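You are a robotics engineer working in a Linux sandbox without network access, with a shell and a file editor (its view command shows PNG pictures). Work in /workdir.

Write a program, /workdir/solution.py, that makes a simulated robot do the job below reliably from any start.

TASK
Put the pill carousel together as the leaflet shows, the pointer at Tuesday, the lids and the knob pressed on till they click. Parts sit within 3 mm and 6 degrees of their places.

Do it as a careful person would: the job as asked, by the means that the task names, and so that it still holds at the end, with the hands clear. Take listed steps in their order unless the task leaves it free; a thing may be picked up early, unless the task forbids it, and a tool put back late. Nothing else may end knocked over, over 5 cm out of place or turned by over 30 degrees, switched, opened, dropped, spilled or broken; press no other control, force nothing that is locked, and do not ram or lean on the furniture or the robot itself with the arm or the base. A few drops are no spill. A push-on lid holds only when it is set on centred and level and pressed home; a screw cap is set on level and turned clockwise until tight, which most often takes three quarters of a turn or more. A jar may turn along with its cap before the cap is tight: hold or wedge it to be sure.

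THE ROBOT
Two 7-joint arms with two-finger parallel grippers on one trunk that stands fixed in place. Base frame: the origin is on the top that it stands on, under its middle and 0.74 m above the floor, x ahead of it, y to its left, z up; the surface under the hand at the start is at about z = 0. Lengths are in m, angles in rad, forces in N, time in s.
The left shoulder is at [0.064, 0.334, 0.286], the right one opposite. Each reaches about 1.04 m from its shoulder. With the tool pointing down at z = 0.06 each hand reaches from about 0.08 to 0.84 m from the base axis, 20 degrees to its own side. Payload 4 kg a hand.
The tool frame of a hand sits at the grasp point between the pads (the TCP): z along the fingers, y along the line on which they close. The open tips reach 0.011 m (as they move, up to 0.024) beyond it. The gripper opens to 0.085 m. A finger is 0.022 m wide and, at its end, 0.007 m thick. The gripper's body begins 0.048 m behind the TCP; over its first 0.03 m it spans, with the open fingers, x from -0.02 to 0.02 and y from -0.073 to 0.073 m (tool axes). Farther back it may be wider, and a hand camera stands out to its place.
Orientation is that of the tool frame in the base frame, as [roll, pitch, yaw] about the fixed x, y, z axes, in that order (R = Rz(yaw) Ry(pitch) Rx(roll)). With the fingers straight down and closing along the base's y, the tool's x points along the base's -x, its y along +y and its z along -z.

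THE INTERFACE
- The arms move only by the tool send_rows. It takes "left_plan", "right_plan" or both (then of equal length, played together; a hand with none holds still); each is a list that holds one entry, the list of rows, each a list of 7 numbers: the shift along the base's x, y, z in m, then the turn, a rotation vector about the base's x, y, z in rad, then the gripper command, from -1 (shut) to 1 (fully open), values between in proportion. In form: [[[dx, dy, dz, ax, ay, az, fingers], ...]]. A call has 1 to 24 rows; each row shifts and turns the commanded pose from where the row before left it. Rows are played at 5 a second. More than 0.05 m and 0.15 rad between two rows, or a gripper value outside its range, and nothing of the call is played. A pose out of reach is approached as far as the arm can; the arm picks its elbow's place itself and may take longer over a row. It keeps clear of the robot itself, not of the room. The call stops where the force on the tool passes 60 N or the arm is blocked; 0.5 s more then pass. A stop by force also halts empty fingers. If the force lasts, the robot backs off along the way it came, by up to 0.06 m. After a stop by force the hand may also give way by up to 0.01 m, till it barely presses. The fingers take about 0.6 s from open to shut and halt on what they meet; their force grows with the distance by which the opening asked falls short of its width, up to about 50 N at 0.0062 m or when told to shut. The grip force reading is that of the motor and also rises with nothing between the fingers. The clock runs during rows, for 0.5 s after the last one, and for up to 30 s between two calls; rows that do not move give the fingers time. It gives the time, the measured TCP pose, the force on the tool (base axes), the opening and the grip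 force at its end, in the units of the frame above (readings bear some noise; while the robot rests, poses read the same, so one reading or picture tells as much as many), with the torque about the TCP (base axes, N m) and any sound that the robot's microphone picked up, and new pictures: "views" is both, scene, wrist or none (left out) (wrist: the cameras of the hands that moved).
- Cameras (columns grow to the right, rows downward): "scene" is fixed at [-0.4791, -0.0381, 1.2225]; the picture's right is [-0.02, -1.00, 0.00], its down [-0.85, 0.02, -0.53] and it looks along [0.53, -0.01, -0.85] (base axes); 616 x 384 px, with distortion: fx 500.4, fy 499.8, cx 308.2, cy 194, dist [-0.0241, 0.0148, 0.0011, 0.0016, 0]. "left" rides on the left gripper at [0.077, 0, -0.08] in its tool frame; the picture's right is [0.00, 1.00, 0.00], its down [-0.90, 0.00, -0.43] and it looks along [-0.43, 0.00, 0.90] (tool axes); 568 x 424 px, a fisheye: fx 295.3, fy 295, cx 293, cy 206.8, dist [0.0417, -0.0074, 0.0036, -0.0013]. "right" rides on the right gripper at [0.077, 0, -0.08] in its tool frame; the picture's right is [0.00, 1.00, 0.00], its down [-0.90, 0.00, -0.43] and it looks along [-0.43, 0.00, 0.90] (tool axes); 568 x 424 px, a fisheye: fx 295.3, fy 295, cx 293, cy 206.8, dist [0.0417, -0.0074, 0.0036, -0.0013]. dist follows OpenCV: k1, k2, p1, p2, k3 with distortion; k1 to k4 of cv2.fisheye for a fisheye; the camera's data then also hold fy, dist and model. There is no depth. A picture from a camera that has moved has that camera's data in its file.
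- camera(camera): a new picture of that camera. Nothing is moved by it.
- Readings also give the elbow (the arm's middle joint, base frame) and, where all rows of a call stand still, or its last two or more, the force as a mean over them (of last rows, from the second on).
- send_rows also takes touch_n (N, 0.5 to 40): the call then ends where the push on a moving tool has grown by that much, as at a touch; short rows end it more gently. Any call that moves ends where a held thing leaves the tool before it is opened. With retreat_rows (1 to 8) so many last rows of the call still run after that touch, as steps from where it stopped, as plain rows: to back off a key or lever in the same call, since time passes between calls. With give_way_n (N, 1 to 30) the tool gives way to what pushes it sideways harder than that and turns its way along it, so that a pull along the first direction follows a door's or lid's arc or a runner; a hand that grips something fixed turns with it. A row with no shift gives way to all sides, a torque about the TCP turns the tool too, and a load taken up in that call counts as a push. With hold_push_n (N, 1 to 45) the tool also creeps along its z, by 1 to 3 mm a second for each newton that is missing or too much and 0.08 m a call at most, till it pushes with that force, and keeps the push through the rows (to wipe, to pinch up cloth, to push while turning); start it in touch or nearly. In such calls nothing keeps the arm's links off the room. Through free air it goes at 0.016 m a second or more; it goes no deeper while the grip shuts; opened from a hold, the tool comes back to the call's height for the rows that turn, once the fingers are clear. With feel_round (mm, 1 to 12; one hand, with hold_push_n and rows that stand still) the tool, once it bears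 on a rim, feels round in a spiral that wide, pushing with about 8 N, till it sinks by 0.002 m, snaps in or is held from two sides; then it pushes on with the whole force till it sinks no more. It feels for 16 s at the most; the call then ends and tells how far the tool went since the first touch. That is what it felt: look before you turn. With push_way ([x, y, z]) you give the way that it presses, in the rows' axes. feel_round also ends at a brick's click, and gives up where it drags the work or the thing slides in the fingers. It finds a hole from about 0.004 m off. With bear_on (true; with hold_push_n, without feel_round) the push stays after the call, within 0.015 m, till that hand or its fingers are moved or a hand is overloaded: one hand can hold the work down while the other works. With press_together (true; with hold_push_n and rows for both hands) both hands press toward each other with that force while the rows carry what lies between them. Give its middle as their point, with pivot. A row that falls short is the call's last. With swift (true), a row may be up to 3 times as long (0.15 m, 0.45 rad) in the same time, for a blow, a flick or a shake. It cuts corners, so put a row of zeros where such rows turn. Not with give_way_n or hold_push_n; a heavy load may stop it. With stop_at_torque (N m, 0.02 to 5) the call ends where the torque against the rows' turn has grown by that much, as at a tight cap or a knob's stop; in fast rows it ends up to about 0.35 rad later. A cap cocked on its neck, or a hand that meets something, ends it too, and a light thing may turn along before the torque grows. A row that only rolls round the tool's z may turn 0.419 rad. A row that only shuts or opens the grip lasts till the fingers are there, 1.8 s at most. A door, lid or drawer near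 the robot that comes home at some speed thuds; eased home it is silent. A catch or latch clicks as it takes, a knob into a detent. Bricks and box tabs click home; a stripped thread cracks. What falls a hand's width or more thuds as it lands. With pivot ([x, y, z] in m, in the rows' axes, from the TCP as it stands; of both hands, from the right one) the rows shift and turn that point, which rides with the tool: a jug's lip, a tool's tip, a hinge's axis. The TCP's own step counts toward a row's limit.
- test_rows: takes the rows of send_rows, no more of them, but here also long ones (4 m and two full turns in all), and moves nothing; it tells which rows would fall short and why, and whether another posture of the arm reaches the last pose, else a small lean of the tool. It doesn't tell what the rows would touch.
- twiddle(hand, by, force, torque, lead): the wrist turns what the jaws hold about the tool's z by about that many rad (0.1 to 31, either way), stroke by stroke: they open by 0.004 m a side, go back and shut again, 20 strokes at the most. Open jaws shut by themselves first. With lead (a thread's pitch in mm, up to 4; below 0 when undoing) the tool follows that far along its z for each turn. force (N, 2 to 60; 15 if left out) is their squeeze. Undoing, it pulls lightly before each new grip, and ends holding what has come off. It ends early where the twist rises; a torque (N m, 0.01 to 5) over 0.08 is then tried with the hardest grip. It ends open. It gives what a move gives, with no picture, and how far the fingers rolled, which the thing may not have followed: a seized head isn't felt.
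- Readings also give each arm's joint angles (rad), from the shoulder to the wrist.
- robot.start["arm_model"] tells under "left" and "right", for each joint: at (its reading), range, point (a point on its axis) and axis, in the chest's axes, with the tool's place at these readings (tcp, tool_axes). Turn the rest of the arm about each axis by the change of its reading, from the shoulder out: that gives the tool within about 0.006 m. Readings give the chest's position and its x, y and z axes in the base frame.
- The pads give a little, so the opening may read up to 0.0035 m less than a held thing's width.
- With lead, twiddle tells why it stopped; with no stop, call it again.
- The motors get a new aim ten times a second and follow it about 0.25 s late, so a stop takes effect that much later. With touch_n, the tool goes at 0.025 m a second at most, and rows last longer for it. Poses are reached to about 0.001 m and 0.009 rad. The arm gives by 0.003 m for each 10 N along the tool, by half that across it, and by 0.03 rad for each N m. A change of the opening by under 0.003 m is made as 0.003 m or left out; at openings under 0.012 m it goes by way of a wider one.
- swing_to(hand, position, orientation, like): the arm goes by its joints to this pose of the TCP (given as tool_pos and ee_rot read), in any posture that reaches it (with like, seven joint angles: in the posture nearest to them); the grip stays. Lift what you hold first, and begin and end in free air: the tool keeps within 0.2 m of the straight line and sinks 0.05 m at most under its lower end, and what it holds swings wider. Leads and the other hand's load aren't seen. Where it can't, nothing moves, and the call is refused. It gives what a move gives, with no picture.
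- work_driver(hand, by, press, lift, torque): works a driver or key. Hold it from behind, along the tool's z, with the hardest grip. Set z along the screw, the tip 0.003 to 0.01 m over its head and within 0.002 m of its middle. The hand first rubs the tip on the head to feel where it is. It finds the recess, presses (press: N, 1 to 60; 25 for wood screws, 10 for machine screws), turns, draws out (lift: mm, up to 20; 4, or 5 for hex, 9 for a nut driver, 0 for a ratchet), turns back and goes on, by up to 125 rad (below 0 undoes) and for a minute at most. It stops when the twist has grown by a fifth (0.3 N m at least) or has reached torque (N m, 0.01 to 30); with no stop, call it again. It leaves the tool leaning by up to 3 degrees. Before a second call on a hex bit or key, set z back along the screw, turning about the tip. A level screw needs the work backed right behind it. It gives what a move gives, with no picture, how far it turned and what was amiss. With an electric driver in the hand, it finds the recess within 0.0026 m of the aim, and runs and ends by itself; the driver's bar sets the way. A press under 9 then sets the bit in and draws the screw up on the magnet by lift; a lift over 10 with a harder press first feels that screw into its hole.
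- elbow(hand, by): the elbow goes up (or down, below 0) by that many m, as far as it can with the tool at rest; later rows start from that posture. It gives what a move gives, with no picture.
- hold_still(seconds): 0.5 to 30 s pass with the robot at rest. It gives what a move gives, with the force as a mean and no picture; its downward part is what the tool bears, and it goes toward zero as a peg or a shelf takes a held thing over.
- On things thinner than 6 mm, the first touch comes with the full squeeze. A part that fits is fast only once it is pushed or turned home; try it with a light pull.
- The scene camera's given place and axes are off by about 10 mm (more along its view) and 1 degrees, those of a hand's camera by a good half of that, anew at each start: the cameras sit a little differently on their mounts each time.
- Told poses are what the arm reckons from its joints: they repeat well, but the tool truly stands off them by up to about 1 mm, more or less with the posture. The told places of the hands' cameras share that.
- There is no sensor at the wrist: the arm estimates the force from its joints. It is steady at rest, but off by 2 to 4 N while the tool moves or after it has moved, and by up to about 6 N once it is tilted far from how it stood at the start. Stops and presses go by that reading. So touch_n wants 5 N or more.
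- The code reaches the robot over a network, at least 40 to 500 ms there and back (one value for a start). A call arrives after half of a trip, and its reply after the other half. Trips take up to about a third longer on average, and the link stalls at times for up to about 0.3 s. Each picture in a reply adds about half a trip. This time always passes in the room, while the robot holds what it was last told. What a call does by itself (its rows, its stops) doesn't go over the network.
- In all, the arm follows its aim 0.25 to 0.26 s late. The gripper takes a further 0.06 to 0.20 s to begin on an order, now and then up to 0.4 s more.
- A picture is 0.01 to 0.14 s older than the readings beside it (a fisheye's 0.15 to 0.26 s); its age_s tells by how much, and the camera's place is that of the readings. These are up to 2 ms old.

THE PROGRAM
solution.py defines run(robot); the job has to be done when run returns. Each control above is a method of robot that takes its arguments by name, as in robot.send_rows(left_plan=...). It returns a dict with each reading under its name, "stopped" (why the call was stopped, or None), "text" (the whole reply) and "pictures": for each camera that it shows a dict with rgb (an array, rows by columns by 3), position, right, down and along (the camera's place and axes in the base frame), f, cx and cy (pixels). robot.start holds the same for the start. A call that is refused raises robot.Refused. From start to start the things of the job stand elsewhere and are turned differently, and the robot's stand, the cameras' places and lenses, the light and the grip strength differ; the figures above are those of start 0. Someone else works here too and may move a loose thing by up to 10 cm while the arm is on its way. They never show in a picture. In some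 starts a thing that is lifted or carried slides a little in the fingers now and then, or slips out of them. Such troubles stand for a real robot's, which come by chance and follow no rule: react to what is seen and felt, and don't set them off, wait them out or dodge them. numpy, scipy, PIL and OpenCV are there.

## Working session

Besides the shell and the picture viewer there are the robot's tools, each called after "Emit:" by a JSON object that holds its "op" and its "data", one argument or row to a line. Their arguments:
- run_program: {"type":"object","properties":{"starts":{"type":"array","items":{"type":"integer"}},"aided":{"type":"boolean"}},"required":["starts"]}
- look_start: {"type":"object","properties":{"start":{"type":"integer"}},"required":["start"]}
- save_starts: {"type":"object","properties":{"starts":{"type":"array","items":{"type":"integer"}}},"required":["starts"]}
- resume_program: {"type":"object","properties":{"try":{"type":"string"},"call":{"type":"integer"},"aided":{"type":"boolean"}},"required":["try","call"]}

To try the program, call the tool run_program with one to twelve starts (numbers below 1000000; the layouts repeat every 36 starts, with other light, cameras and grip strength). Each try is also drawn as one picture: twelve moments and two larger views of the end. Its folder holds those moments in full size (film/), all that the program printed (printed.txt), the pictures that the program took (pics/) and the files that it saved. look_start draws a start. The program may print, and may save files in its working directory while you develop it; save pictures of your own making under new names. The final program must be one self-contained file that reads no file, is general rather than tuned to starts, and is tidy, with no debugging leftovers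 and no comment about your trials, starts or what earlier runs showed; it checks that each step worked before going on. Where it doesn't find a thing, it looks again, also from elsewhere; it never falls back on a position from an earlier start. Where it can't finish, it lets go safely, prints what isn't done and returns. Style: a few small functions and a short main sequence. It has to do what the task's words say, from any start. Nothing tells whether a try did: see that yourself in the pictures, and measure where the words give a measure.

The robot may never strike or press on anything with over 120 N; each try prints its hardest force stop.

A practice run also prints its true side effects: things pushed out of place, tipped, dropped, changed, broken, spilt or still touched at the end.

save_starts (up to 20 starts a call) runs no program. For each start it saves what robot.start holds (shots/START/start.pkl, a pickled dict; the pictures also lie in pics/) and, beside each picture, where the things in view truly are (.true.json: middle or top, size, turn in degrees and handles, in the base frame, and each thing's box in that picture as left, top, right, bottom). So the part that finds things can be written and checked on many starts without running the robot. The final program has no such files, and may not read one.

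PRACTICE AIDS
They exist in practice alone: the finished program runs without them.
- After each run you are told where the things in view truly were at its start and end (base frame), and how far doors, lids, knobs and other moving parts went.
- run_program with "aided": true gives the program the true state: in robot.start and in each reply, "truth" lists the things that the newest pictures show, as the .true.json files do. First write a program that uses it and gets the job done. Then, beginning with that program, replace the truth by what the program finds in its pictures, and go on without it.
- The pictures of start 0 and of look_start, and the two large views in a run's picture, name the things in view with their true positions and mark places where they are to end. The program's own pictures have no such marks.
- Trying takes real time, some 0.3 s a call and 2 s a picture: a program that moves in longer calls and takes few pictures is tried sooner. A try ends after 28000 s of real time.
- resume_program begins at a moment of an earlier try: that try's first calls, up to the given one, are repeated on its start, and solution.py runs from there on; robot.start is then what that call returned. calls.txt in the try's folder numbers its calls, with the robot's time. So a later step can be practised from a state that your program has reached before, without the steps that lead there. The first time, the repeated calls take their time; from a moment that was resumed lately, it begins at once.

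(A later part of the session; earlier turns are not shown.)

```bash
cd /workdir && cat src/p4.py
```

```text
# ------------------------------------------------------------------ moving
# A pose is (x, y, z, yaw, tilt): yaw is the side that the camera is on, and tilt swings the fingers toward it.

WRIST, CAMERA = 0.31, np.array([0.077, 0.0, -0.08])
ROW_SHIFT, ROW_TURN = 0.044, 0.13
MAST_BEARING = 1.95


class Trouble(Exception):
    """A step did not work out."""


def tool_axes(poses):
    return spin(poses[..., 3], -poses[..., 4]) * (1, -1, -1)


def poses_at(point, in_tool, yaws, tilts):
    """The poses, for all these yaws and tilts, that bring a point given in the tool frame to this point."""
    yaws, tilts = (a.ravel() for a in np.meshgrid(yaws, tilts))
    poses = np.c_[np.zeros((len(yaws), 3)), yaws, tilts]
    poses[:, :3] = point - tool_axes(poses) @ in_tool
    return poses


def shifted(pose, shift):
    return np.concatenate([pose[..., :3] + shift, pose[..., 3:]], -1)


def backed(pose, distance):
    return shifted(pose, -distance * tool_axes(pose)[..., 2])


def line(*stops):
    """A path of straight stretches through these poses."""
    return np.vstack([stops[0], *(np.linspace(a, [*b[:3], a[3] + wrap(b[3] - a[3]), b[4]], 12)
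                                  for a, b in zip(stops, stops[1:]))])


def paced(path, shift=ROW_SHIFT, most=999):
    """Poses along a path, about as far apart as a row may go."""
    path = np.c_[path[:, :3], np.unwrap(path[:, 3]), path[:, 4]]
    steps = np.diff(path, axis=0)
    cost = np.maximum(np.linalg.norm(steps[:, :3], axis=1) / shift, np.linalg.norm(steps[:, 3:], axis=1) / ROW_TURN)
    cost = np.r_[0, np.cumsum(cost + 1e-6)]
    marks = np.linspace(0, cost[-1], min(int(np.ceil(cost[-1])), most) + 1)[1:]
    return np.stack([np.interp(marks, cost, column) for column in path.T], 1)


def split(row):
    """A row in as many equal pieces as the limits on a row call for."""
    count = int(max(np.linalg.norm(row[:3]) / 0.049, np.linalg.norm(row[3:6]) / 0.148)) + 1
    return [[step / count for step in row[:6]] + row[6:]] * count


def hand_spheres(opening):
    """The fingers, gripper, camera and wrist as spheres (x, y, z, radius) in the tool frame."""
    tip, pad = tip_reach(opening), opening / 2
    finger = [(x, pad + 0.004, tip - 0.004, 0.004) for x in (-0.007, 0, 0.007)]
    finger += [(x, pad + 0.006, tip - z, 0.006) for x in (-0.005, 0.005) for z in (0.012, 0.022)]
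    finger += [(0, pad + 0.011, tip - 0.035, 0.011), (0, pad + 0.016, tip - 0.055, 0.019), (0, 0.045, -0.07, 0.028)]
    body = [(0, 0, -0.075, 0.028), (0, 0, -0.12, 0.045), (0.08, 0, -0.095, 0.03), (0.045, 0, -0.12, 0.03),
            (0, 0, -0.18, 0.062), (0, 0, -0.25, 0.048), (0, 0, -WRIST, 0.055)]
    return np.array(finger + [(x, -y, z, r) for x, y, z, r in finger] + body)


class Hand:
    """One arm with its gripper and camera. All hands share the newest reply of the robot."""

    def __init__(self, name, robot, replies, world):
        self.name, self.robot, self.replies, self.world = name, robot, replies, world
        self.side, self.shoulder = (1 if name == "left" else -1), SHOULDERS[name]
        self.opening, self.load, self.parked, self.raised = 0.085, None, False, False
        self.mount, self.tint, self.other = np.zeros(6), None, None

    def reading(self, what):
        return np.array(self.replies[-1][f"{self.name}_{what}"])

    def frame(self):
        return self.reading("tool_pos"), Rotation.from_euler("xyz", self.reading("ee_rot")).as_matrix()

    def pose(self):
        tcp, axes = self.frame()
        yaw = np.arctan2(axes[0, 1], -axes[1, 1])
        return np.array([*tcp, yaw, np.arctan2(axes[:, 2] @ heading(yaw), -axes[2, 2])])

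    def view(self):
        view = View(self.replies[-1]["pictures"][self.name], self.tint, self.mount)
        view.hide_gripper(*self.frame(), self.reading("width"))
        self.tint = view.tint
        return view

    def look(self):
        self.send(still=2, views="wrist")
        return self.view()

    def polar(self, poses):
        """Bearing and distance of the wrist from the shoulder, height, yaw against that bearing, and tilt."""
        x, y, _ = np.moveaxis(backed(poses, WRIST)[..., :3] - self.shoulder, -1, 0)
        bearing = np.arctan2(y, x)
        return np.stack([bearing, np.hypot(x, y), poses[..., 2], wrap(poses[..., 3] - bearing), poses[..., 4]], -1)

    def unpolar(self, polar):
        bearing, distance, height, twist, tilt = np.moveaxis(polar, -1, 0)
        yaw = bearing + twist
        at = self.shoulder + distance[..., None] * heading(bearing) + WRIST * np.sin(tilt)[..., None] * heading(yaw)
        return np.stack([at[..., 0], at[..., 1], height, yaw, tilt], -1)

    def reaches(self, poses):
        stretch = np.linalg.norm(backed(poses, WRIST)[..., :3] - self.shoulder, axis=-1)
        bearing, distance, _, twist, _ = np.moveaxis(self.polar(poses), -1, 0)
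        return (stretch > 0.262) & (stretch < 0.69) & (distance > 0.19) & (abs(twist) < 2.8) & (abs(bearing) < 2.85)

    def elbows(self, poses):
        """Roughly where the elbow is in these poses."""
        bearing, distance, height, twist, tilt = self.polar(poses).T
        ahead = 0.77 * distance - 0.57 * (height + WRIST * np.cos(tilt)) + 0.12
        aside = -0.35 * np.sin(tilt) * np.sin(twist)
        return self.shoulder + ahead[:, None] * heading(bearing) + aside[:, None] * heading(bearing + np.pi / 2) + 0.35 * UP

    def spheres(self, opening=None, loaded=True):
        spheres = hand_spheres(self.opening if opening is None else opening)
        if loaded and self.load is not None:
            spheres = np.vstack([spheres, np.insert(self.load.corners()[::4], 3, 0, axis=1)])
        return spheres

    def gap(self, poses, opening=None, but=(), loaded=True):
        """Room round the hand, its load and the elbow in each of these poses."""
        spheres = self.spheres(opening, loaded)
        centres = poses[:, None, :3] + spheres[:, :3] @ tool_axes(poses).transpose(0, 2, 1)
        bulky = spheres[:, 3] > 0.018
        over_table = (centres[:, bulky, 2] - spheres[bulky, 3]).min(1)
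        from_walls = self.world.room_gap(self.elbows(poses)) - 0.11
        return np.min([self.world.gap(centres, spheres[:, 3], but), over_table, from_walls], 0)

    def body(self, poses):
        """The hand and the lower forearm in these poses, as the centres and radii of spheres."""
        spheres = hand_spheres(self.opening)
        centres = poses[:, None, :3] + spheres[:, :3] @ tool_axes(poses).transpose(0, 2, 1)
        forearm = np.linspace(centres[:, -1], self.elbows(poses), 5, axis=1)[:, 1:4]
        return np.concatenate([centres, forearm], 1), np.r_[spheres[:, 3], 0.05, 0.045, 0.04]

    def apart(self, poses, others):
        """Room between this arm in each of these poses and the other arm in any of those."""
        (mine, radii), (its, its_radii) = self.body(poses), self.other.body(np.atleast_2d(others))
        return (np.linalg.norm(mine[:, :, None, None] - its, axis=-1) - radii[:, None, None] - its_radii).min((1, 2, 3))

    def route(self, goal, height, bulge):
        """A path that rises to a height, swings round the shoulder with a bulge to one side, and comes down."""
        start = self.pose()
        tops = np.array([start, goal])
        tops[:, 2] = np.maximum(tops[:, 2], height)
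        first, last = self.polar(tops)
        last_joint = -self.side * self.reading("joint angles")[6]
        first[3] = last_joint + wrap(first[3] - last_joint)
        stops = [first, last]
        if (self.side * first[0] < -MAST_BEARING) != (self.side * last[0] < -MAST_BEARING):  # pass it drawn in
            twist = np.copysign(2.3, first[3] + last[3])
            stops[1:1] = [np.array([bearing, 0.22, z, twist, 0]) for bearing, _, z, _, _ in stops]
        swing = self.unpolar(np.vstack([np.linspace(a, b, 60 // (len(stops) - 1)) for a, b in zip(stops, stops[1:])]))
        aside = bulge * np.sin(np.linspace(0, np.pi, 60))[:, None] * heading(bearing_of(goal - start) + np.pi / 2)
        swing = shifted(swing, aside)
        return np.vstack([line(start, tops[0]), swing, line(tops[1], goal)]), not bulge or self.reaches(swing).all()

    def routes(self, goal):
        """The best clear paths to a pose: low ones, and with a load those that skirt the carousel."""
        def cost(path):
            steps = np.linalg.norm(np.diff(path[:, :3], axis=0), axis=1)
            return steps.sum() + 4 * path[:, 2].max() + (4 * steps[self.world.over_base(path[1:])].sum() if self.load else 0)

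        def clear(path):
            apart = self.apart(path, self.other.pose())
            return self.gap(path).min() > needed and apart.min() > min(0.025, apart[0] - 0.003)

        ends = np.array([self.pose(), goal])
        needed = min(0.012, self.gap(ends).min() - 0.003)
        heights = np.unique(np.maximum((0, 0.11, 0.135, 0.17, 0.23, 0.34), ends[:, 2].min()))
        ways = itertools.product(heights, (0, 0.07, -0.07, 0.14, -0.14) if self.load else (0,))
        paths = sorted((path for path, fine in (self.route(goal, *way) for way in ways) if fine), key=cost)
        return itertools.islice(filter(clear, paths), 4)

    def rows(self, poses):
        tcp, axes = self.frame()
        frames = np.concatenate([axes[None], tool_axes(poses)])
        turns = Rotation.from_matrix(frames[1:] @ frames[:-1].transpose(0, 2, 1)).as_rotvec()
        shifts = np.diff(np.vstack([tcp, poses[:, :3]]), axis=0)
        return [[*row, self.finger_order()] for row in np.c_[shifts, turns].tolist()]

    def finger_order(self):
        return float(np.clip(2 * self.opening / 0.085 - 1, -1, 1))

    def can_follow(self, path):
        reply = self.robot.test_rows(**{f"{self.name}_plan": [self.rows(paced(path, most=24))]})
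        log("test", reply["text"][:200])
        return "fall short" not in reply["text"]

    def send(self, rows=(), still=0, **options):
        rows = [piece for row in rows for piece in split(row)] + [[0.0] * 6 + [self.finger_order()]] * still
        views = options.pop("views", "none")
        while rows:
            plan, rows = rows[:24], rows[24:]
            reply = self.robot.send_rows(**{f"{self.name}_plan": [plan]}, views="none" if rows else views, **options)
            self.replies[:] = [reply]
            self.world.clicked |= bool(re.search("heard:.*(snap|click)", reply["text"]))
            if reply["stopped"]:
                break
        return self.replies[-1]

    def follow(self, path, shift=ROW_SHIFT, **options):
        """Moves along a path that should be free: gently with a load, and in pieces too short to bring the elbow to a wall."""
        poses, self.parked = paced(path, min(shift, 0.025) if self.load else shift), False
        while len(poses):
            room, wrists = self.world.room_gap(self.reading("elbow")), backed(np.vstack([self.pose(), poses]), WRIST)[:, :3]
            travel = np.cumsum(np.linalg.norm(np.diff(wrists, axis=0) * (1, 1, 0.6), axis=1))
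            count = max(np.searchsorted(1.4 * travel, room - 0.075), 1)
            piece, poses, self.raised = poses[:count], poses[count:], False
            reply = self.send(self.rows(piece), **options)
            if reply["stopped"] or np.linalg.norm(self.reading("tool_pos") - piece[-1, :3]) > 0.02:
                log("off", 1000 * (self.reading("tool_pos") - piece[-1, :3]))
                raise Trouble(f"the {self.name} hand did not get there: {reply['stopped'] or 'out of reach'}")
            if len(poses) and self.world.room_gap(self.reading("elbow")) < 0.2:
                self.raise_elbow()
                if self.world.room_gap(self.reading("elbow")) < min(0.11, room - 0.005):
                    raise Trouble(f"the {self.name} elbow comes too near a wall")

    def move(self, *poses, **options):
        self.follow(line(self.pose(), *poses), **options)

    def line_up(self, pose):
        """Comes down to a pose in steps that trim away what the joints' friction leaves."""
        for step, height in enumerate((0.009, 0.005, 0.003, 0.001, 0.0)):
            self.move(shifted(pose, height * UP), still=1)
            if step and np.linalg.norm(self.reading("tool_pos")[:2] - pose[:2]) < 0.0004:
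                break
        log("lined up", step, 1000 * (self.reading("tool_pos") - pose[:3]))

    def lower(self, height):
        """Goes straight down until the tool touches; tells how far over the given height that was."""
        way = self.reading("tool_pos")[2] - height + 0.005
        count = int(way / 0.003) + 1
        self.send([[0.0, 0.0, float(-way / count), 0.0, 0.0, 0.0, self.finger_order()]] * count, touch_n=7)
        return self.reading("tool_pos")[2] - height

    def push(self, force, **options):
        self.send(still=4, hold_push_n=force, push_way=[0.0, 0.0, -1.0], **options)
        return self.reading("tool_pos")[2]

    def press_home(self):
        """Presses down, and then ever harder as long as there has been no click."""
        for force in (24, 35, 45):
            self.push(force)
            log("press", force, self.reading("tool_pos")[2], self.world.clicked)
            if self.world.clicked:
                return
        self.send(self.rows(shifted(self.pose(), -0.003 * UP)[None]), still=2)

    def raise_elbow(self):
        """Brings an elbow that has swung out sideways back over the line from shoulder to wrist."""
        aside = (self.reading("elbow") - self.shoulder) @ heading(self.polar(self.pose())[0] + np.pi / 2)
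        if abs(aside) > 0.06 and not self.raised:
            self.replies[:] = [self.robot.elbow(hand=self.name, by=0.2)]
            log("elbow", aside, (self.reading("elbow") - self.shoulder) @ heading(self.polar(self.pose())[0] + np.pi / 2), self.world.room_gap(self.reading("elbow")))
        self.raised = True

    def straighten(self):
        """Raises the elbow. An arm whose shoulder or wrist has wound up is swung back to its plain posture, high in the air."""
        self.raise_elbow()
        joints, (bearing, _, height, twist, _) = self.reading("joint angles"), self.polar(self.pose())
        if abs(joints[0] + self.side * bearing) > 2 or abs(joints[4]) > 1.8:
            self.send(self.rows(paced(line(self.pose(), shifted(self.pose(), max(0.36 - height, 0) * UP)))))
            twist, self.parked = float(np.clip(twist, -2, 2)), False
            free = self.unpolar(np.array([-0.3 * self.side, 0.28, 0.36, twist, 0]))
            with contextlib.suppress(self.robot.Refused):
                self.replies[:] = [self.robot.swing_to(
                    hand=self.name, position=free[:3].tolist(), like=[0.3, 0.0, 0.0, 1.8, 0.0, 1.3, -self.side * twist],
                    orientation=Rotation.from_matrix(tool_axes(free)).as_euler("xyz").tolist())]
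            log("swing", joints, self.reading("joint angles"), self.reading("elbow"))

    def set_fingers(self, opening):
        self.opening = opening
        self.send(still=3)

    def grip(self, width, doubt):
        """Closes the fingers step by step; tells whether they hold something of about this width."""
        for squeeze in np.arange(0.004, doubt + 0.005, 0.004):
            self.set_fingers(max(width - squeeze, 0))
            if self.holds():
                return abs(self.reading("width") - width) < doubt
        return False

    def let_go(self, back):
        self.set_fingers(max(self.opening, self.reading("width") - 0.003) + 0.012)
        self.load = None
        self.move(backed(self.pose(), back), shift=0.03)

    def holds(self):
        return self.reading("gripper_force") > 5 and 0.0005 < self.reading("width") - self.opening < 0.009
```

```bash
cd /workdir && sed -n 1,260p src/p5.py
```

```text
# ------------------------------------------------------------------ the job

FIRST_LOOKS = {"left": [(0.42, 0.36), (0.18, 0.2)], "right": [(0.42, -0.3), (0.16, -0.17)]}
MORE_LOOKS = [(0.3, 0.03), (0.2, 0.5), (0.5, 0.5), (0.02, 0.17), (0.42, 0.03), (0.2, -0.5), (0.45, -0.5), (0.62, -0.3),
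              (0.02, -0.17), (-0.1, -0.05), (-0.1, 0.05), (0.6, 0.33), (0.0, 0.48), (0.0, -0.48)]
ALL_LOOKS = MORE_LOOKS + FIRST_LOOKS["left"] + FIRST_LOOKS["right"]
PARKING = [(0.7, 0.3), (0.3, 0.28), (0.7, 0.22), (-0.2, 0.28), (0.2, 0.21), (1.6, 0.25), (-0.6, 0.28)]  # bearing, distance
STEPS = ([("column", "grey")] + [(kind, day) for kind in ("pot", "lid") for day in LEAFLET_ORDER]
         + [("pointer", "black"), ("knob", "white")])
TILTS, PUT_DOWN_TILTS = (0, 0.3, -0.3, 0.55, -0.55, 0.8, 1.05, 1.3), (-0.55, 1.05)
HOVER = 0.07
NEAR_FIELD_DEPTH = 0.001  # a held part looks this much higher than it is against the base

Option = namedtuple("Option", "cost hand pose then width", defaults=[0])  # then: the poses that are to follow


class Load:
    """A part in the fingers, with its foot and axes in the tool frame; exact if it was taken upright."""

    def __init__(self, thing, tcp, axes):
        self.part = self.kind, self.colour = thing.part
        self.exact, self.foot, self.axes = thing.upright, (thing.place - tcp) @ axes, axes.T @ thing.axes
        across = self.corners()[:, 1]
        self.foot[1] = 0 if self.exact else self.foot[1] - (across.min() + across.max()) / 2
        self.tilt = upright_tilt(self.axes[:, 2])

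    def corners(self):
        return self.foot + corners_of(shape_of(*self.part, "fallen")) @ self.axes.T

    def nose(self):
        """Where it points, from the hand's yaw, when it is held upright."""
        return bearing_of(tool_axes(np.array([0, 0, 0, 0, self.tilt])) @ self.axes[:, 0])

    def thing(self, tcp, axes):
        return Thing(tcp + axes @ self.foot, axes @ self.axes, self.part)

    def measure(self, view, tcp, axes):
        """Refines how it sits in the fingers; tells whether that is still about as it was taken."""
        thing, shape = self.thing(tcp, axes), shape_of(*self.part, "held")
        x, share = fit(lambda x: [(view, shape, spin(x[2]) @ thing.axes, thing.place + x * (1, 1, 0))], np.zeros(3),
                       np.array([0.002, 0.002, 0.1 if self.kind == "pointer" else 1e-6]), reaches=(12, 6, 3, 2.5))
        sight = view.eye - thing.place - KINDS[self.kind].height * UP
        shift = (x + NEAR_FIELD_DEPTH * sight / sight[2]) * (1, 1, 0)
        log("load", 1000 * self.foot, 1000 * shift @ spin(bearing_of(sight)), x[2], share, true_load(self, tcp, axes))
        self.exact = share > 0.3 and np.linalg.norm(shift) < 0.0025 + 0.001 * np.hypot(*sight[:2]) / sight[2]
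        if self.exact:
            self.foot, self.axes = self.foot + 0.8 * shift @ axes, self.axes @ spin(x[2])
        return self.exact


def upright_tilt(up):
    """The hand's tilt at which a held part is upright, from the part's z axis in the tool frame."""
    return np.arctan2(up[..., 0], -up[..., 2])


def lean_left(thing, poses):
    """How far from upright a part that is taken in these poses can be put down again."""
    up = thing.axes[:, 2] @ tool_axes(poses)
    beyond = upright_tilt(up) - np.clip(upright_tilt(up), *PUT_DOWN_TILTS)
    return np.arccos(np.clip(np.cos(beyond) * np.hypot(up[:, 0], up[:, 2]), -1, 1))


def grasps(thing, grip, tilt):
    """Poses in which the pads pinch a part, higher up if the tips need that to stay over its foot."""
    height = max(grip.point[2], thing.solid[3] + 0.002 + 0.011 * abs(np.sin(tilt)) + 0.008 * np.cos(tilt))
    return poses_at(np.array([*grip.point[:2], height]), (tip_reach(grip.width) - 0.008) * UP, grip.yaws, tilt)


def carry_heights(kind):
    return [height for height in (0.058, 0.074, 0.096) if height > KINDS[kind].mouth + 0.013]


def opening_for(thing, width):
    return width + (0.01 if thing.solid[3] > 0.008 else 0.016)


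class Job:
    def __init__(self, robot):
        self.robot, self.replies, self.world = robot, [robot.start], World()
        self.hands = [Hand(name, robot, self.replies, self.world) for name in SHOULDERS]
        self.hands[0].other, self.hands[1].other = self.hands[::-1]
        self.views = [hand.view() for hand in self.hands] + [View(robot.start["pictures"]["scene"])]
        self.world.leaflet, self.world.table = find_room(self.views)
        self.failures, self.dice, self.last_place = 0, np.random.default_rng(0), None

    # ---- getting about

    def park(self, hand, others):
        """Takes a hand up and out of the way of the other, which is to come to these poses; tells whether it could."""
        hand.straighten()
        twist = np.clip(hand.polar(hand.pose())[3], -1.6, 1.6)
        spots = hand.unpolar(np.array([(hand.side * bearing, distance, 0.31, turn, 0) for bearing, distance in PARKING
                                       for turn in (twist, np.copysign(2.4, twist), 0)]))
        spots = spots[hand.gap(spots) > 0.015]
        room = np.minimum(hand.apart(spots, others), 0.06)
        for i in np.argsort(-room, kind="stable"):
            if hand.parked and room[i] < hand.apart(hand.pose()[None], others)[0] + 0.015:
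                break
            for path in hand.routes(spots[i]):
                if hand.can_follow(path):
                    hand.follow(path)
                    hand.parked = True
                    return True
        return hand.parked

    def go(self, options):
        """Moves to the cheapest of these options that the arm can reach, and returns it."""
        barred = []
        for option in itertools.islice((o for o in sorted(options, key=lambda o: o.cost) if o.hand not in barred), 40):
            hand, ahead = option.hand, line(option.pose, *option.then)
            if not self.park(hand.other, np.vstack([ahead[::4], shifted(option.pose, 0.1 * UP)])):
                barred.append(hand)
                continue
            hand.straighten()
            for path in hand.routes(option.pose):
                if hand.can_follow(np.vstack([path, ahead])):
                    log("go", hand.name, option.cost, option.pose, path[:, 2].max())
                    hand.follow(path)
                    return option
        raise Trouble("there is no way to it")

    def effort(self, hand, poses):
        """A cost for the way to these poses and for awkward postures there; varied after failures."""
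        now, there = hand.polar(hand.pose()), hand.polar(poses)
        stretch = np.linalg.norm(backed(poses, WRIST)[:, :3] - hand.shoulder, axis=1)
        awkward = 0.5 * ramp(abs(there[:, 3]), 2.2, 2.8) + 0.4 * ramp(stretch, 0.3, 0.262) + 0.6 * ramp(stretch, 0.55, 0.69)
        awkward += 1.5 * (np.sin(there[:, 3]) * np.sin(there[:, 4])) ** 2
        awkward += 2 * ramp(self.world.room_gap(hand.elbows(poses)), 0.2, 0.11)
        variety = np.clip(self.failures - 1, 0, 2) * self.dice.random(len(poses))
        return 0.1 * abs(there - now)[:, [0, 3]].sum(1) + 0.2 * hand.parked + awkward + variety

    def options(self, hand, poses, costs, room):
        """Options for those of the poses that a hand reaches with this much room."""
        fine = hand.reaches(poses) & (hand.gap(poses) > room)
        return [Option(cost, hand, pose, []) for cost, pose in zip(costs[fine], poses[fine])]

    # ---- looking

    def picture_of(self, spot, hands=None, distance=0.38, side=UP, unlike=()):
        """Takes a picture of what lies round a spot: from about this side, or from another than some earlier views."""
        spot, options = np.array([*spot[:2], 0.01]), []
        if self.world.room_gap(spot) < -0.04:
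            raise Trouble("that spot is out of sight")
        poses = poses_at(spot, CAMERA + distance * np.array([-0.2, 0, 0.98]), YAWS, (0.2, 0, 0.45, -0.25, -0.5, 0.8))
        eyes = poses[:, :3] + tool_axes(poses) @ CAMERA
        cost = 2.0 * (self.world.gap(np.linspace(spot, eyes, 20, axis=1)[:, 4:]) < 0.005)
        apart = [np.linalg.norm(unit(eyes - spot) - unit(view.eye - spot), axis=1) for view in unlike]
        cost += -5 * np.min(apart, 0) if unlike else 2 * np.linalg.norm(unit(eyes - spot) - side, axis=1)
        for hand in hands or self.hands:
            options += self.options(hand, poses, cost + self.effort(hand, poses), 0.02)
        return self.go(options).hand.look()

    def look_at(self, spot, hands=None):
        view = self.picture_of(spot, hands)
        if self.world.base is None or self.world.over_base(np.array(spot)):
            self.world.note_base(view)
        self.world.note_parts(view)
        self.views.append(view)

    def search(self, found, spots, hands=None):
        for spot in spots:
            if found():
                break
            with contextlib.suppress(Trouble):
                self.look_at(spot, hands)
        return found()

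    def calibrate(self, hand):
        """Finds how a camera sits on its mount, from pictures of the base with the hand turned several ways."""
        views, world = [], self.world
        way = 1 if hand.polar(hand.pose())[3] < 0 else -1
        for twist, aim in 2 * [(-2.2, (0.04, 0.04, 0.19)), (-0.75, (0.0, -0.035, 0.125)),
                               (0.75, (0.03, 0.035, 0.125)), (2.2, (0.01, -0.04, 0.19))]:
            poses = np.vstack([poses_at(np.array([*world.base[:2], up]), aim, YAWS, 0.0) for up in (0, 0.05, 0.11)])
            self.go(self.options(hand, poses, 2 * abs(hand.polar(poses)[:, 3] - way * twist) + 8 * poses[:, 2], 0.015))
            views.append(hand.look())
            guess = world.guess_base(views[-1])
            if guess is not None and np.linalg.norm(guess[:2] - world.base[:2]) > 0.025:
                world.base, views = guess, views[-1:]
            if len(views) == 4:
                break
        shape = base_shape()
        x, share = fit(lambda x: [(copy.copy(v).remount(x[:6]), shape, spin(x[8]), x[6:] * (1, 1, 0)) for v in views],
                       [*hand.mount, *world.base], np.array([0.005] * 3 + [0.008] * 3 + [0.01, 0.01, 0.1]),
                       world.carousel_solids(), (24, 12, 6, 3, 2.5))
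        log("calibrate", hand.name, x, share, tr("base", "carousel"))
        if share > 0.7:
            hand.mount, world.base = x[:6], x[6:]
        return share > 0.7

    def survey(self):
        """Finds the base, calibrates both cameras on it and notes where the parts are."""
        world = self.world
        for hand in self.hands:
            if not self.search(lambda: world.base is not None, ALL_LOOKS, [hand]):
                raise Trouble("the base is nowhere to be seen")
            for self.failures in range(5):
                with contextlib.suppress(Trouble):
                    if self.calibrate(hand):
                        break
                    self.look_at(world.base[:2], [hand])
            else:
                raise Trouble("the base cannot be measured")
            world.loose = [] if hand is self.hands[0] else world.loose
            self.search(lambda: False, FIRST_LOOKS[hand.name], [hand])
        self.search(lambda: all(map(world.find, STEPS)), MORE_LOOKS)
        world.leaflet, world.table = find_room(self.views)

    def locate(self, part, spot):
        """Looks for a part round a spot from four sides, and again if it lies far from there: the match and the thing."""
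        for _ in range(2):
            views = []
            for _ in range(4):
                with contextlib.suppress(Trouble):
                    views.append(self.picture_of(spot, distance=0.24, unlike=views))
            if len(views) < 2:
                return 0, None
            if self.world.over_base(spot):
                self.world.note_base(views[0])
            dump("locate", self, part, spot, len(views))
            match, thing = self.world.find_fallen(part, views, spot)
            if match < 0.3 or np.linalg.norm(thing.place[:2] - spot[:2]) < 0.06:
                break
            spot = thing.place
        return match, thing

    def seek(self, part):
        """Finds a part that may lie any way up, from where it was last known; the poorer the match, the longer it looks."""
        near = self.last_place[:2]
        best = self.locate(part, near)
        for count, spot in enumerate([near, *sorted(ALL_LOOKS, key=lambda spot: np.linalg.norm(spot - near))]):
            if best[0] > max(0.55 - 0.04 * count, 0.3):
                return self.world.add(best[1])
            with contextlib.suppress(Trouble):
                for place in self.world.strays(part, self.picture_of(spot)):
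                    if best[0] < 0.55:
                        match, thing = self.locate(part, place)
                        agreed = min(match, best[0]) > 0.3 and thing.lies_like(best[1])
                        best = max(best, (match + 0.15 * agreed, thing), key=lambda found: found[0])
        self.failures += 4
        raise Trouble("it is nowhere to be seen")

    # ---- taking

    def seat_options(self, hand, part, tilt, yaws=YAWS):
        """Ways for a hand that holds a part at this tilt to a pose from which the camera sees both it and its seat."""
        kind, seated, options = KINDS[part[0]], self.world.seated(part), []
        poses = grasps(seated, seated.grips()[0]._replace(yaws=yaws), tilt)
        opening, but = 2 * kind.radius + 0.008, [thing for thing in self.world.loose if thing.part == part]
        gap = hand.gap(poses, opening, but, loaded=False)
        fine = hand.reaches(poses) & (gap > 0.001) & (abs(tilt) < 0.6)
        costs = self.effort(hand, poses) + 2 * ramp(gap, 0.014, 0.002)
        for height, back in itertools.product(carry_heights(part[0]), (0.035, -0.01) if fine.any() else ()):
            above = shifted(poses, (height - kind.seat) * UP)
            looks = shifted(above, -back * heading(poses[:, 3]))
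            room = np.min([hand.gap(at, opening, but) for at in (looks, (looks + above) / 2, above)], 0)
            good = fine & hand.reaches(looks) & (room > 0.008)
            options += [Option(costs[i] + 10 * height + (back < 0), hand, looks[i], [above[i], poses[i]])
```

```bash
cd /workdir && sed -n 261,520p src/p5.py; cat src/dev.py
```

```text
                        for i in np.flatnonzero(good)]
        return options

    def grasp_options(self, thing, hands, tilts):
        """Ways to take a part: best with room to spare, and so that it can go straight to its seat or be stood up."""
        options, turn = [], self.world.base[2] - bearing_of(thing.axes[:, 0])
        room = 0.002 - 0.002 * thing.fallen * np.clip(self.failures - 2, 0, 3)
        grips = thing.grips()
        for grip, hand, tilt in itertools.product(grips, hands, tilts):
            poses, opening = grasps(thing, grip, tilt), opening_for(thing, grip.width)
            gap = np.min([hand.gap(backed(poses, d), opening, [thing]) for d in (0, 0.02, 0.045, HOVER)], 0)
            cost = self.effort(hand, poses) + 3 * ramp(gap, 0.012, 0.0) + 2 * abs(tilt)
            if not thing.upright:
                cost += 8 * lean_left(thing, poses) + 60 * np.linalg.norm(grip.point - grips[0].point)
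            else:
                at_seat = grip.yaws[:, None] + turn if thing.kind == "pointer" else [YAWS]
                cost += [0 if self.seat_options(hand, thing.part, tilt, yaws) else 3 for yaws in at_seat]
            fine = hand.reaches(poses) & (gap > room)
            options += [Option(c, hand, backed(pose, HOVER), [pose], grip.width) for c, pose in zip(cost[fine], poses[fine])]
        return options

    def approach(self, thing):
        """Brings a hand over a part and measures the part from there; returns the option for the grasp."""
        def distance(option):
            moved = thing.place - self.last_place
            return np.linalg.norm(option.pose[:3] - hover[:3] - moved) + 0.05 * abs(wrap(option.pose[3] - hover[3]))

        world, self.last_place = self.world, thing.place
        _, hand, hover, _, width = self.go(self.grasp_options(thing, self.hands, TILTS))
        hand.opening = opening_for(thing, width)
        view = hand.look()
        world.note_parts(view)
        if thing is not world.find(thing.part) or not thing.measure(view, world.solids([thing])):
            world.forget(thing.part)
            if not (thing.fallen or self.failures):
                self.look_at(self.last_place, [hand])
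            raise Trouble("it is not where it was")
        if thing.upside_down(view):
            world.forget(thing.part)
            raise Trouble("it seems to lie upside down")
        option = min(self.grasp_options(thing, [hand], [hover[4]]), key=distance, default=None)
        if option is None or max(distance(option), np.linalg.norm(thing.place - self.last_place)) > 0.02:
            raise Trouble("it has to be taken another way")
        return option

    def take(self, thing):
        """Picks a part up and returns the hand that holds it."""
        _, hand, _, (pose,), width = self.approach(thing)
        hand.opening = opening_for(thing, width)
        hand.move(backed(pose, 0.045), shift=0.018)
        feeling = {"touch_n": 10} if thing.fallen else {}
        hand.send(hand.rows(paced(line(hand.pose(), pose), 0.018)), still=1, **feeling)
        self.world.forget(thing.part)
        held = hand.grip(width, 0.004 if thing.upright else 0.024)
        log("width", hand.reading("width"), hand.opening, hand.reading("gripper_force"), 1000 * (hand.reading("tool_pos") - pose[:3]))
        if not held:
            hand.let_go(HOVER)
            raise Trouble("the fingers missed it")
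        hand.load, self.world.clicked = Load(thing, *hand.frame()), False
        self.lift(hand)
        return hand

    def lift(self, hand):
        """Lifts the held part clear of all round it: straight up if there is room, else back along the fingers."""
        pose = hand.pose()
        height = carry_heights(hand.load.kind)[-1 if self.world.over_base(pose) else 0]
        top = shifted(pose, max(height - hand.load.thing(*hand.frame()).solid[3], 0.002) * UP)
        gaps, clear = hand.gap(line(pose, top), loaded=False), shifted(pose, 0.012 * UP)
        hand.move(*([top] if gaps.min() > min(gaps[0], 0.004) - 0.002 else [clear, backed(clear, HOVER)]))

    def set_aside(self, hand):
        """Puts the held part down, as upright as can be, on a free spot from which it can be taken to its seat."""
        world, load, options = self.world, hand.load, []
        tilt = load.tilt if load.exact else np.clip(load.tilt, *PUT_DOWN_TILTS)
        spheres = hand.spheres()
        height = max(1.25 * spheres[:, 3] - spheres[:, :3] @ tool_axes(np.array([0, 0, 0, 0, tilt]))[2])
        fitters = [other for other in self.hands if self.seat_options(other, load.part, 0.0)]
        for x, y in itertools.product(np.arange(0.12, 0.5, 0.03), np.arange(-0.36, 0.37, 0.03)):
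            spot = np.array([x, y, 0])
            room, upright = world.gap(spot[None] + 0.01 * UP), poses_at(spot + 0.01 * UP, 0 * UP, YAWS, 0.0)
            if room > 0.045 and any(other.reaches(upright).sum() > 8 for other in fitters or self.hands):
                poses = poses_at(spot, load.foot, YAWS[::2], tilt)
                poses[:, 2] = height
                cost = self.effort(hand, poses) + 2 * ramp(room, 0.09, 0.04) + np.linalg.norm(spot - hand.pose()[:3])
                fine = hand.reaches(poses) & (hand.gap(poses, hand.opening + 0.012) > 0.002)
                options += [Option(c, hand, shifted(pose, 0.058 * UP), [pose])
                            for c, pose in zip(cost[fine], poses[fine])]
        hand.move(shifted(self.go(options).then[0], 0.016 * UP))
        hand.lower(height)
        thing, held = load.thing(*hand.frame()), hand.holds()
        self.last_place = thing.place
        if load.exact and held:
            world.loose.append(Thing(thing.place * (1, 1, 0), spin(bearing_of(thing.axes[:, 0])), load.part))
        hand.let_go(HOVER)

    def free_hands(self):
        """Gets the hands empty and clear."""
        for hand in self.hands:
            if hand.load is not None and hand.holds():
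                self.lift(hand)
                self.set_aside(hand)
            elif hand.load is not None:
                self.last_place = hand.pose()[:3]
                hand.let_go(HOVER)

    # ---- fitting

    def load_options(self, hand):
        load = hand.load
        return self.seat_options(hand, load.part, load.tilt, [self.world.base[2] - load.nose()] if load.kind == "pointer" else YAWS)

    def aim(self, hand):
        """Carries the held part next to its seat and returns the pose in which it is home."""
        world, load = self.world, hand.load
        for _ in range(4):
            yaw = self.go(self.load_options(hand)).pose[3]
            view, expected = hand.look(), world.base
            if not (hand.holds() and load.measure(view, *hand.frame())):
                raise Trouble("it has slipped in the fingers")
            if not world.note_base(view, [load.thing(*hand.frame()).solid]):
                self.look_at(world.base[:2], [hand])
            elif np.linalg.norm(world.base[:2] - expected[:2]) < 0.01:
                yaw = world.base[2] - load.nose() if load.kind == "pointer" else yaw
                return poses_at(world.seat_of(*load.part), load.foot, yaw, load.tilt)[0]
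        raise Trouble("the base cannot be measured")

    def set_in(self, hand):
        """Lowers the held part into its seat, feeling round if it bears on the rim; tells whether it went in."""
        kind, home = KINDS[hand.load.kind], self.aim(hand)
        hand.move(shifted(home, (hand.pose()[2] - home[2]) * UP))
        hand.line_up(shifted(home, (kind.mouth - kind.seat + 0.004) * UP))
        left = hand.lower(home[2])
        log("touch", 1000 * (hand.reading("tool_pos") - home[:3]), hand.reading("ft_force"))
        if left > 0.0045 and hand.holds():
            left = hand.push(12, feel_round=3) - home[2]
            log("feel", 1000 * (hand.reading("tool_pos") - home[:3]), hand.reading("ft_force"), extra(self.replies[-1]))
        if not hand.holds():
            raise Trouble("it slipped from the fingers")
        if abs(left) > 0.0045:
            self.lift(hand)
        return abs(left) <= 0.0045

    def fit_in(self, hand):
        """Sets the held part in and lets go. What has no click to tell that it is home is checked in a picture."""
        world, part = self.world, hand.load.part
        if not (self.set_in(hand) or self.set_in(hand)):
            raise Trouble("it does not go in")
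        thing, self.last_place = world.seated(part), world.seat_of(*part)
        hand.let_go(0.025 if part[0] in CLICKING else HOVER)
        if part[0] not in CLICKING:
            view = hand.look()
            world.note_base(view, [thing.solid])
            thing = world.seated(part)
            if not (thing.measure(view, world.solids()) and world.is_home(thing)):
                raise Trouble("it does not sit right")
        world.loose.append(thing)

    def press(self, thing):
        """Presses on a lid or the knob with the shut finger tips; tells whether it has clicked."""
        poses = poses_at(thing.place + (KINDS[thing.kind].height + 0.014) * UP, tip_reach(0) * UP, YAWS, (0.0, 0.3))
        _, hand, pose, *_ = self.go([option for hand in self.hands for option in
                                    self.options(hand, poses, self.effort(hand, poses) + 5 * poses[:, 4], 0.004)])
        hand.set_fingers(0.0)
        level = -0.003 < hand.lower(pose[2] - 0.014) < 0.0045
        log("top", 1000 * (hand.pose()[2] - pose[2] + 0.014))
        if level:
            hand.press_home()
        hand.send(hand.rows(pose[None]), still=1)
        hand.move(shifted(pose, 0.025 * UP))
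        if not level:
            self.world.forget(thing.part)
            raise Trouble("it is not level in its seat")
        return self.world.clicked

    def do(self, part):
        """Does whatever a part needs next, until it is in place."""
        world = self.world
        self.failures, self.last_place, world.clicked = 0, world.seat_of(*part), False
        for _ in range(24):
            try:
                self.free_hands()
                thing = world.find(part) or self.seek(part)
                if world.is_home(thing) and (part[0] not in CLICKING or self.press(thing)):
                    world.forget(part)
                    world.fitted.append(part)
                    return
                hand = self.take(thing)
                if hand.load.exact and self.load_options(hand):
                    self.fit_in(hand)
                elif hand.load.exact:
                    raise Trouble("it has to be put down and taken anew")
            except (Trouble, self.robot.Refused) as trouble:
                print(f"{part[1]} {part[0]}: {trouble}")
                self.failures += 1
                if self.failures > 13:
                    break
                if self.failures % 6 == 0:
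                    world.forget(part)
        raise Trouble(f"the {part[1]} {part[0]} could not be fitted")

    def turn_pointer(self, turn):
        """Pinches the pointer's head and swings it round the axle, from this turn to Tuesday."""
        axle, options = self.world.seat_of("pointer", "black") + 0.011 * UP, []
        yaws = self.world.base[2] + np.linspace(turn, 0, 8)
        for hand, way in itertools.product(self.hands, (1, -1)):
            arc = poses_at(axle, np.array([-0.033 * way, 0, tip_reach(0.024) - 0.008]), yaws + (way < 0) * np.pi, 0.0)
            if hand.reaches(arc).all():
                options.append(Option(self.effort(hand, arc).max(), hand, backed(arc[0], HOVER), list(arc)))
        _, hand, _, arc, _ = self.go(options)
        hand.set_fingers(0.036)
        hand.line_up(arc[0])
        hand.move(arc[0], still=1)
        if hand.grip(0.024, 0.008):
            hand.move(*arc, shift=0.005, still=1)
        log("turned", hand.reading("width"), 1000 * (hand.pose() - arc[-1]), hand.reading("ft_force"))
        hand.let_go(HOVER)

    def set_pointer(self):
        """Looks at the pointer from Tuesday's side, and turns it until it points there."""
        world = self.world
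        for self.failures, aside in enumerate((0, 0, 1, -1, 0, 1.5, -1.5, 0)):
            with contextlib.suppress(Trouble, self.robot.Refused):
                view = self.picture_of(world.base[:2], distance=0.3, side=unit(UP + 0.4 * heading(world.base[2] + aside)))
                turn = world.pointer_turn(view) if world.note_base(view) else None
                if turn is not None and abs(turn) < 0.045:
                    return
                if turn is not None:
                    self.turn_pointer(turn)
        raise Trouble("the pointer could not be set to Tuesday")

    def finish(self):
        """Puts down what is still held and takes both hands away."""
        with contextlib.suppress(Trouble, self.robot.Refused):
            self.free_hands()
        for hand in self.hands:
            with contextlib.suppress(Trouble, self.robot.Refused):
                if hand.load is not None:
                    hand.lower(0.0)
                    hand.let_go(HOVER)
                self.park(hand, hand.other.pose())


def run(robot):
    job = Job(robot)
    try:
        job.survey()
        for part in STEPS:
            log("=====", *part)
            job.do(part)
            if part[0] in ("pointer", "knob"):
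                job.set_pointer()
    except (Trouble, robot.Refused) as trouble:
        left = [f"{colour} {kind}" for kind, colour in STEPS if (kind, colour) not in job.world.fitted]
        print(f"Stopped: {trouble}. Not fitted: {', '.join(left) or 'nothing'}.")
    job.finish()


# ---- development hooks
import pickle, time
np.set_printoptions(precision=4, suppress=True, linewidth=200)
_S = {"n": 0, "clock": 0, "truth": None}
def log(*a):
    if a[0] == "test" and "every row" in a[1]: return
    print(f"[{_S['n']} {_S['clock']:.0f}s]", *[round(float(x), 4) if isinstance(x, (float, np.floating)) else x for x in a])
_print = print
_LOG = []
def print(*a):
    if not _LOG: _LOG.append(open("log.txt", "w"))
    _print(*a, file=_LOG[0], flush=True)
def extra(reply):
    return [l for l in reply["text"].split("\n") if not l.startswith(("left_", "right_", "clock", "chest", "left joints", "right joints", "stopped"))]
def tr(kind, colour):
    t = (_S["truth"] or {}).get(f"{colour} {kind}")
    return t and (t["centre"], t["foot_top_z"], t["yaw"], t["tilt"])
def true_load(load, tcp, axes):
    t = tr(*load.part)
    return t and (1000 * (np.r_[t[0][:2], t[1][0]] - tcp) @ axes).round(1).tolist() + [t[3]]
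class Spy:
    def __init__(s, r): s.r = r; s.start = r.start; s.Refused = r.Refused
    def __getattr__(s, name):
        def call(**k):
            reply = getattr(s.r, name)(**k); _S["n"] += 1
            if name != "test_rows":
                _S["clock"] = reply.get("clock", 0)
                job = _S.get("job")
                for k in SHOULDERS if job else ():
                    g = job.world.room_gap(np.array(reply[k + "_elbow"]))
                    if g < _S.get("least", 0.15) - 0.005: _S["least"] = g; log("near wall", k, g)
                if reply.get("truth"): _S["truth"] = {t["name"].replace("pill ", ""): t for t in reply["truth"]}
                if job and reply["stopped"] and "left the tool" in reply["stopped"]:
                    for h in job.hands:
                        if h.load: p = np.array(reply[h.name + "_tool_pos"]); log("FELL", h.load.part, "r %.3f z %.3f" % (np.linalg.norm(p[:2] - job.world.base[:2]), p[2]))
                if "heard" in reply["text"] or reply["stopped"] and "as much as" not in reply["stopped"]: log("!!", reply["stopped"], extra(reply))
            return reply
        return call
_view = Hand.view
def _spy_view(self):
    v = _view(self)
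    job = _S.get("job"); w = job.world if job else None
    rec = dict(hand=self.name, reply=self.replies[-1], mount=self.mount, tint=self.tint,
               load=None if self.load is None else dict(vars(self.load)), base=None if w is None else w.base,
               leaflet=None if w is None else w.leaflet, table=None if w is None else w.table, fitted=[] if w is None else list(w.fitted),
               loose=[] if w is None else [(t.place, t.axes, t.part, t.votes[t.part]) for t in w.loose])
    _S.setdefault("files", []).append(f"view{_S['n']:04d}{self.name[0]}.pkl")
    pickle.dump(rec, open(_S["files"][-1], "wb"))
    return v
Hand.view = _spy_view
def dump(what, job, part, spot, n):
    w = job.world
    pickle.dump(dict(part=part, spot=np.array(spot), views=_S["files"][-n:], base=w.base, leaflet=w.leaflet, table=w.table, fitted=list(w.fitted),
                     loose=[(t.place, t.axes, t.part, t.votes[t.part]) for t in w.loose]), open(f"{what}{_S['n']:04d}.pkl", "wb"))
_survey = Job.survey
def _spy_survey(self):
    _S["job"] = self
    _survey(self)
    log("things", [(t.colour, t.kind, t.place[:2].round(3).tolist(), round(t.votes[t.part], 1)) for t in self.world.loose if self.world.find(t.part) is not t or t.votes[t.part] < 0.5],
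        "missing", [s for s in STEPS if not self.world.find(s)])
Job.survey = _spy_survey
_run = run
def run(robot):
    t = time.time(); c = time.process_time()
    try: _run(Spy(robot))
    except Exception:
        import traceback; print(traceback.format_exc()); _print(traceback.format_exc()[-400:])
    finally: _print("real", round(time.time() - t), "cpu", round(time.process_time() - c))
```

```bash
cd /workdir && cat t65.py ed.py off.py sumlog.py; ls runs/026_start64 | tail -20; tail -30 runs/026_start64/log.txt | cut -c1-220
```

```text
exec(open('off.py').read())
T=pickle.load(open('tables.pkl','rb'))
class Fake:
    Refused=KeyError
    def test_rows(s,**k): return {'text':'every row'}
def job_at(f):
    r=pickle.load(open(f,'rb')); s=int(f.split('start')[1].split('/')[0])
    job=Job.__new__(Job); job.robot=Fake(); job.replies=[r['reply']]; job.world=w=World(r['leaflet'],r.get('table',T[s%36])); w.base=r['base']; w.fitted=r['fitted']
    w.loose=[Thing(p,a,q) for p,a,q,_ in r['loose']]
    job.hands=[Hand(n,job.robot,job.replies,w) for n in SHOULDERS]; job.hands[0].other,job.hands[1].other=job.hands[::-1]
    for h in job.hands: h.opening=float(h.reading('width'))
    job.failures=0; job.dice=np.random.default_rng(0); return job
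if __name__=='__main__':
    job=job_at('runs/021_start4/view0639l.pkl'); h=job.hands[0]
    print(h.pose(),h.polar(h.pose()),h.gap(h.pose()[None]))
    spot=h.unpolar(np.array([.7,.3,.31,.31,0]))
    for ht in (0.16,.23,.34):
        p,_=h.route(spot,ht,0); g=h.gap(p); print(ht,g.min(),g.argmin(),h.polar(p[g.argmin()]),h.apart(p,h.other.pose()).min())
    job=job_at('runs/021_start0/view0315l.pkl'); L,R=job.hands
    goal=np.array([0.1964,0.2881,0.1091,5.236,-0.3]); others=np.vstack([goal,shifted(goal,.1*UP),backed(goal,-.07)])
    spots=L.unpolar(np.array([(b,d,.31,t,0) for b,d in PARKING for t in (1.6,2.4,0)]))
    print(np.c_[L.polar(spots)[:,[0,1,3]],L.gap(spots),L.apart(spots,others)].round(3))
def sub(f,old,new):
    f=f'/workdir/src/{f}.py'; s=open(f).read(); assert s.count(old)==1,(f,old,s.count(old)); open(f,'w').write(s.replace(old,new))
def between(f,a,b,new):
    f=f'/workdir/src/{f}.py'; s=open(f).read(); i=s.index(a); j=s.index(b,i); open(f,'w').write(s[:i]+new+s[j:])
import subprocess; subprocess.run('cat src/p[1-9].py src/dev.py > /tmp/sol_dev.py',shell=True)
exec(open('/tmp/sol_dev.py').read())
Hand.view=_view; print=_print; log=lambda *a: None
import glob, show
_W=World
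def World(leaflet=None,table=None):
    w=_W(); w.leaflet=leaflet; w.table=table if table is not None or leaflet is None else leaflet-0.17*heading(leaflet[2]); return w
def load(f):
    r=pickle.load(open(f,'rb'))
    h=Hand(r['hand'],None,[r['reply']],World(r['leaflet'],r.get('table'))); h.mount=r['mount']; h.tint=r['tint']
    return r,h,h.view()
def truth_of(run):
    T={}
    for f in sorted(glob.glob(run+'/view*.pkl')):
        for t in pickle.load(open(f,'rb'))['reply'].get('truth',[]): T.setdefault(t['name'].replace('pill ',''),t)
    return T
def calib(fs,base):
    vs=[load(f)[2] for f in fs]; shape=base_shape()
    return fit(lambda x: [(copy.copy(v).remount(x[:6]), shape, spin(x[8]), x[6:] * (1, 1, 0)) for v in vs],
               [0]*6+list(base), np.array([0.005] * 3 + [0.008] * 3 + [0.01, 0.01, 0.1]), [(*base[:2],.005,0,.081)], (24, 12, 6, 3, 2.5))
def crop(v,shape,axes,origin,half=50,k=5,solids=()):
    c=v.pixels(origin+corners_of(shape).mean(0)@axes.T).astype(int); x0,y0=np.clip(c-half,0,v.size-2*half)
    im=cv2.resize(show.rgb(v)[y0:y0+2*half,x0:x0+2*half],None,fx=k,fy=k,interpolation=cv2.INTER_CUBIC)
    for p in shape:
        local,at,n,good=find_edges(v,p,axes,origin,2.5,solids)
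        for q,a,g in zip(v.pixels(local@axes.T+origin),at,good):
            cv2.circle(im,tuple(np.round((q-(x0,y0)+.5)*k-.5).astype(int).tolist()),1,(0,0,255) if g else (255,0,255),-1)
    return im
def truth(r,kind,colour):
    return ([t for t in r['reply'].get('truth',[]) if t['name'].replace('pill ','')==f"{colour} {kind}"]+[None])[0]
def held(pattern,kind):
    for f in sorted(glob.glob(pattern+'/view*.pkl')):
        r=pickle.load(open(f,'rb'))
        if r['load'] and r['load']['kind']==kind and r['reply'][r['hand']+'_tool_pos'][2]<.17: yield f
import sys,re
full='-v' in sys.argv
for run in sys.argv[1:]:
    if run=='-v': continue
    print('##',run); last=None; rep=0
    for l in open(run+'/log.txt'):
        l=re.sub(r' +',' ',l.rstrip()).replace('np.float64','').replace('; the commanded pose is now the measured one','')
        if re.search(r'\] (go|risen|off|base|lined up|top|width|seat|mark|elbow|calibrate|press 24 .*True)',l) or "heard: snap" in l: continue
        if not full and re.search(r'\] (load|measure|touch|=====|press .*True|press 24|test|!! .*sank|!! None|things \[\] missing \[\])',l): continue
        if 'the held thing left the tool' in l and '!!' not in l: continue
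        l=re.sub(r'(\d\.\d\d\d?)\d+',r'\1',l); l=re.sub(r'^\[(\d+) \d+s\]',r'\1',l)
        l=re.sub(r"fallen \[(\([^)]*\), \([^)]*\)).*?\] (None|\(\[.*)",r'fallen \1 \2',l)
        l=re.sub(r"\['the (left|right) tool went.*",'',l)
        if l==last: rep+=1; continue
        if rep: print('  x',rep+1)
        last,rep=l,0
        print(l[:170])
view0467r.pkl
view0489l.pkl
view0497l.pkl
view0517r.pkl
view0531r.pkl
view0536r.pkl
view0540r.pkl
view0544r.pkl
view0548r.pkl
view0552r.pkl
view0556r.pkl
view0559r.pkl
view0562r.pkl
view0566r.pkl
view0570r.pkl
view0574r.pkl
view0578r.pkl
view0582r.pkl
view0585r.pkl
view0590r.pkl
[567 862s] go right -2.6217 [ 0.3449 -0.1323  0.1601  4.4506 -0.5   ] 0.1601
[571 869s] go right -3.1099 [ 0.4049 -0.0977  0.1601  6.0214 -0.5   ] 0.1604
[574 874s] base [ 0.2841  0.0204 -0.0009  0.3129] 0.8743
[574 874s] fallen [(0.75, 175), (0.75, 5), (0.74, 4), (0.71, 180)] ([0.374, -0.085, 0.005], [0.0, 0.009], 89.0, 0)
[574 874s] mark -1 0.9935 1.0 0.1757
[574 874s] mark -1 0.7348 1.0 0.1666
[574 874s] mark -1 0.7996 1.0 0.2276
[574 874s] mark -1 0.8168 1.0 0.1294
[574 874s] located 0.7461 [ 0.3733 -0.0854  0.0041] [ 0. -0.  1.]
black pointer: there is no way to it
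black pointer: there is no way to it
black pointer: there is no way to it
black pointer: there is no way to it
black pointer: there is no way to it
black pointer: there is no way to it
[575 874s] go right 0.332 [ 0.3063 -0.1147  0.1563  0.5236  0.2   ] 0.1596
[579 888s] go right -3.0414 [ 0.3576 -0.0361  0.1601  1.5708 -0.5   ] 0.1601
[583 893s] go right -2.9026 [ 0.4049 -0.0977  0.1601  6.0214 -0.5   ] 0.1605
[586 900s] elbow 0.0629 0.0336 0.4572
[587 900s] go right -2.7838 [ 0.3103 -0.0724  0.1601  2.8798 -0.5   ] 0.1606
[590 907s] base [ 0.2841  0.0203 -0.001   0.3126] 0.8874
[590 907s] fallen [(0.72, 6), (0.72, 7), (0.71, 174), (0.6, 12)] ([0.374, -0.085, 0.005], [0.0, 0.009], 89.0, 0)
[590 907s] mark 1 0.9915 1.0 0.1831
[590 907s] mark 1 0.6956 1.0 0.2052
[590 907s] mark 1 0.8197 1.0 0.1252
[590 907s] mark 1 0.6999 1.0 0.1651
[590 907s] located 0.7177 [ 0.3734 -0.0855  0.0043] [ 0. -0.  1.]
black pointer: there is no way to it
black pointer: there is no way to it
Stopped: the black pointer could not be fitted. Not fitted: black pointer, white knob.
```

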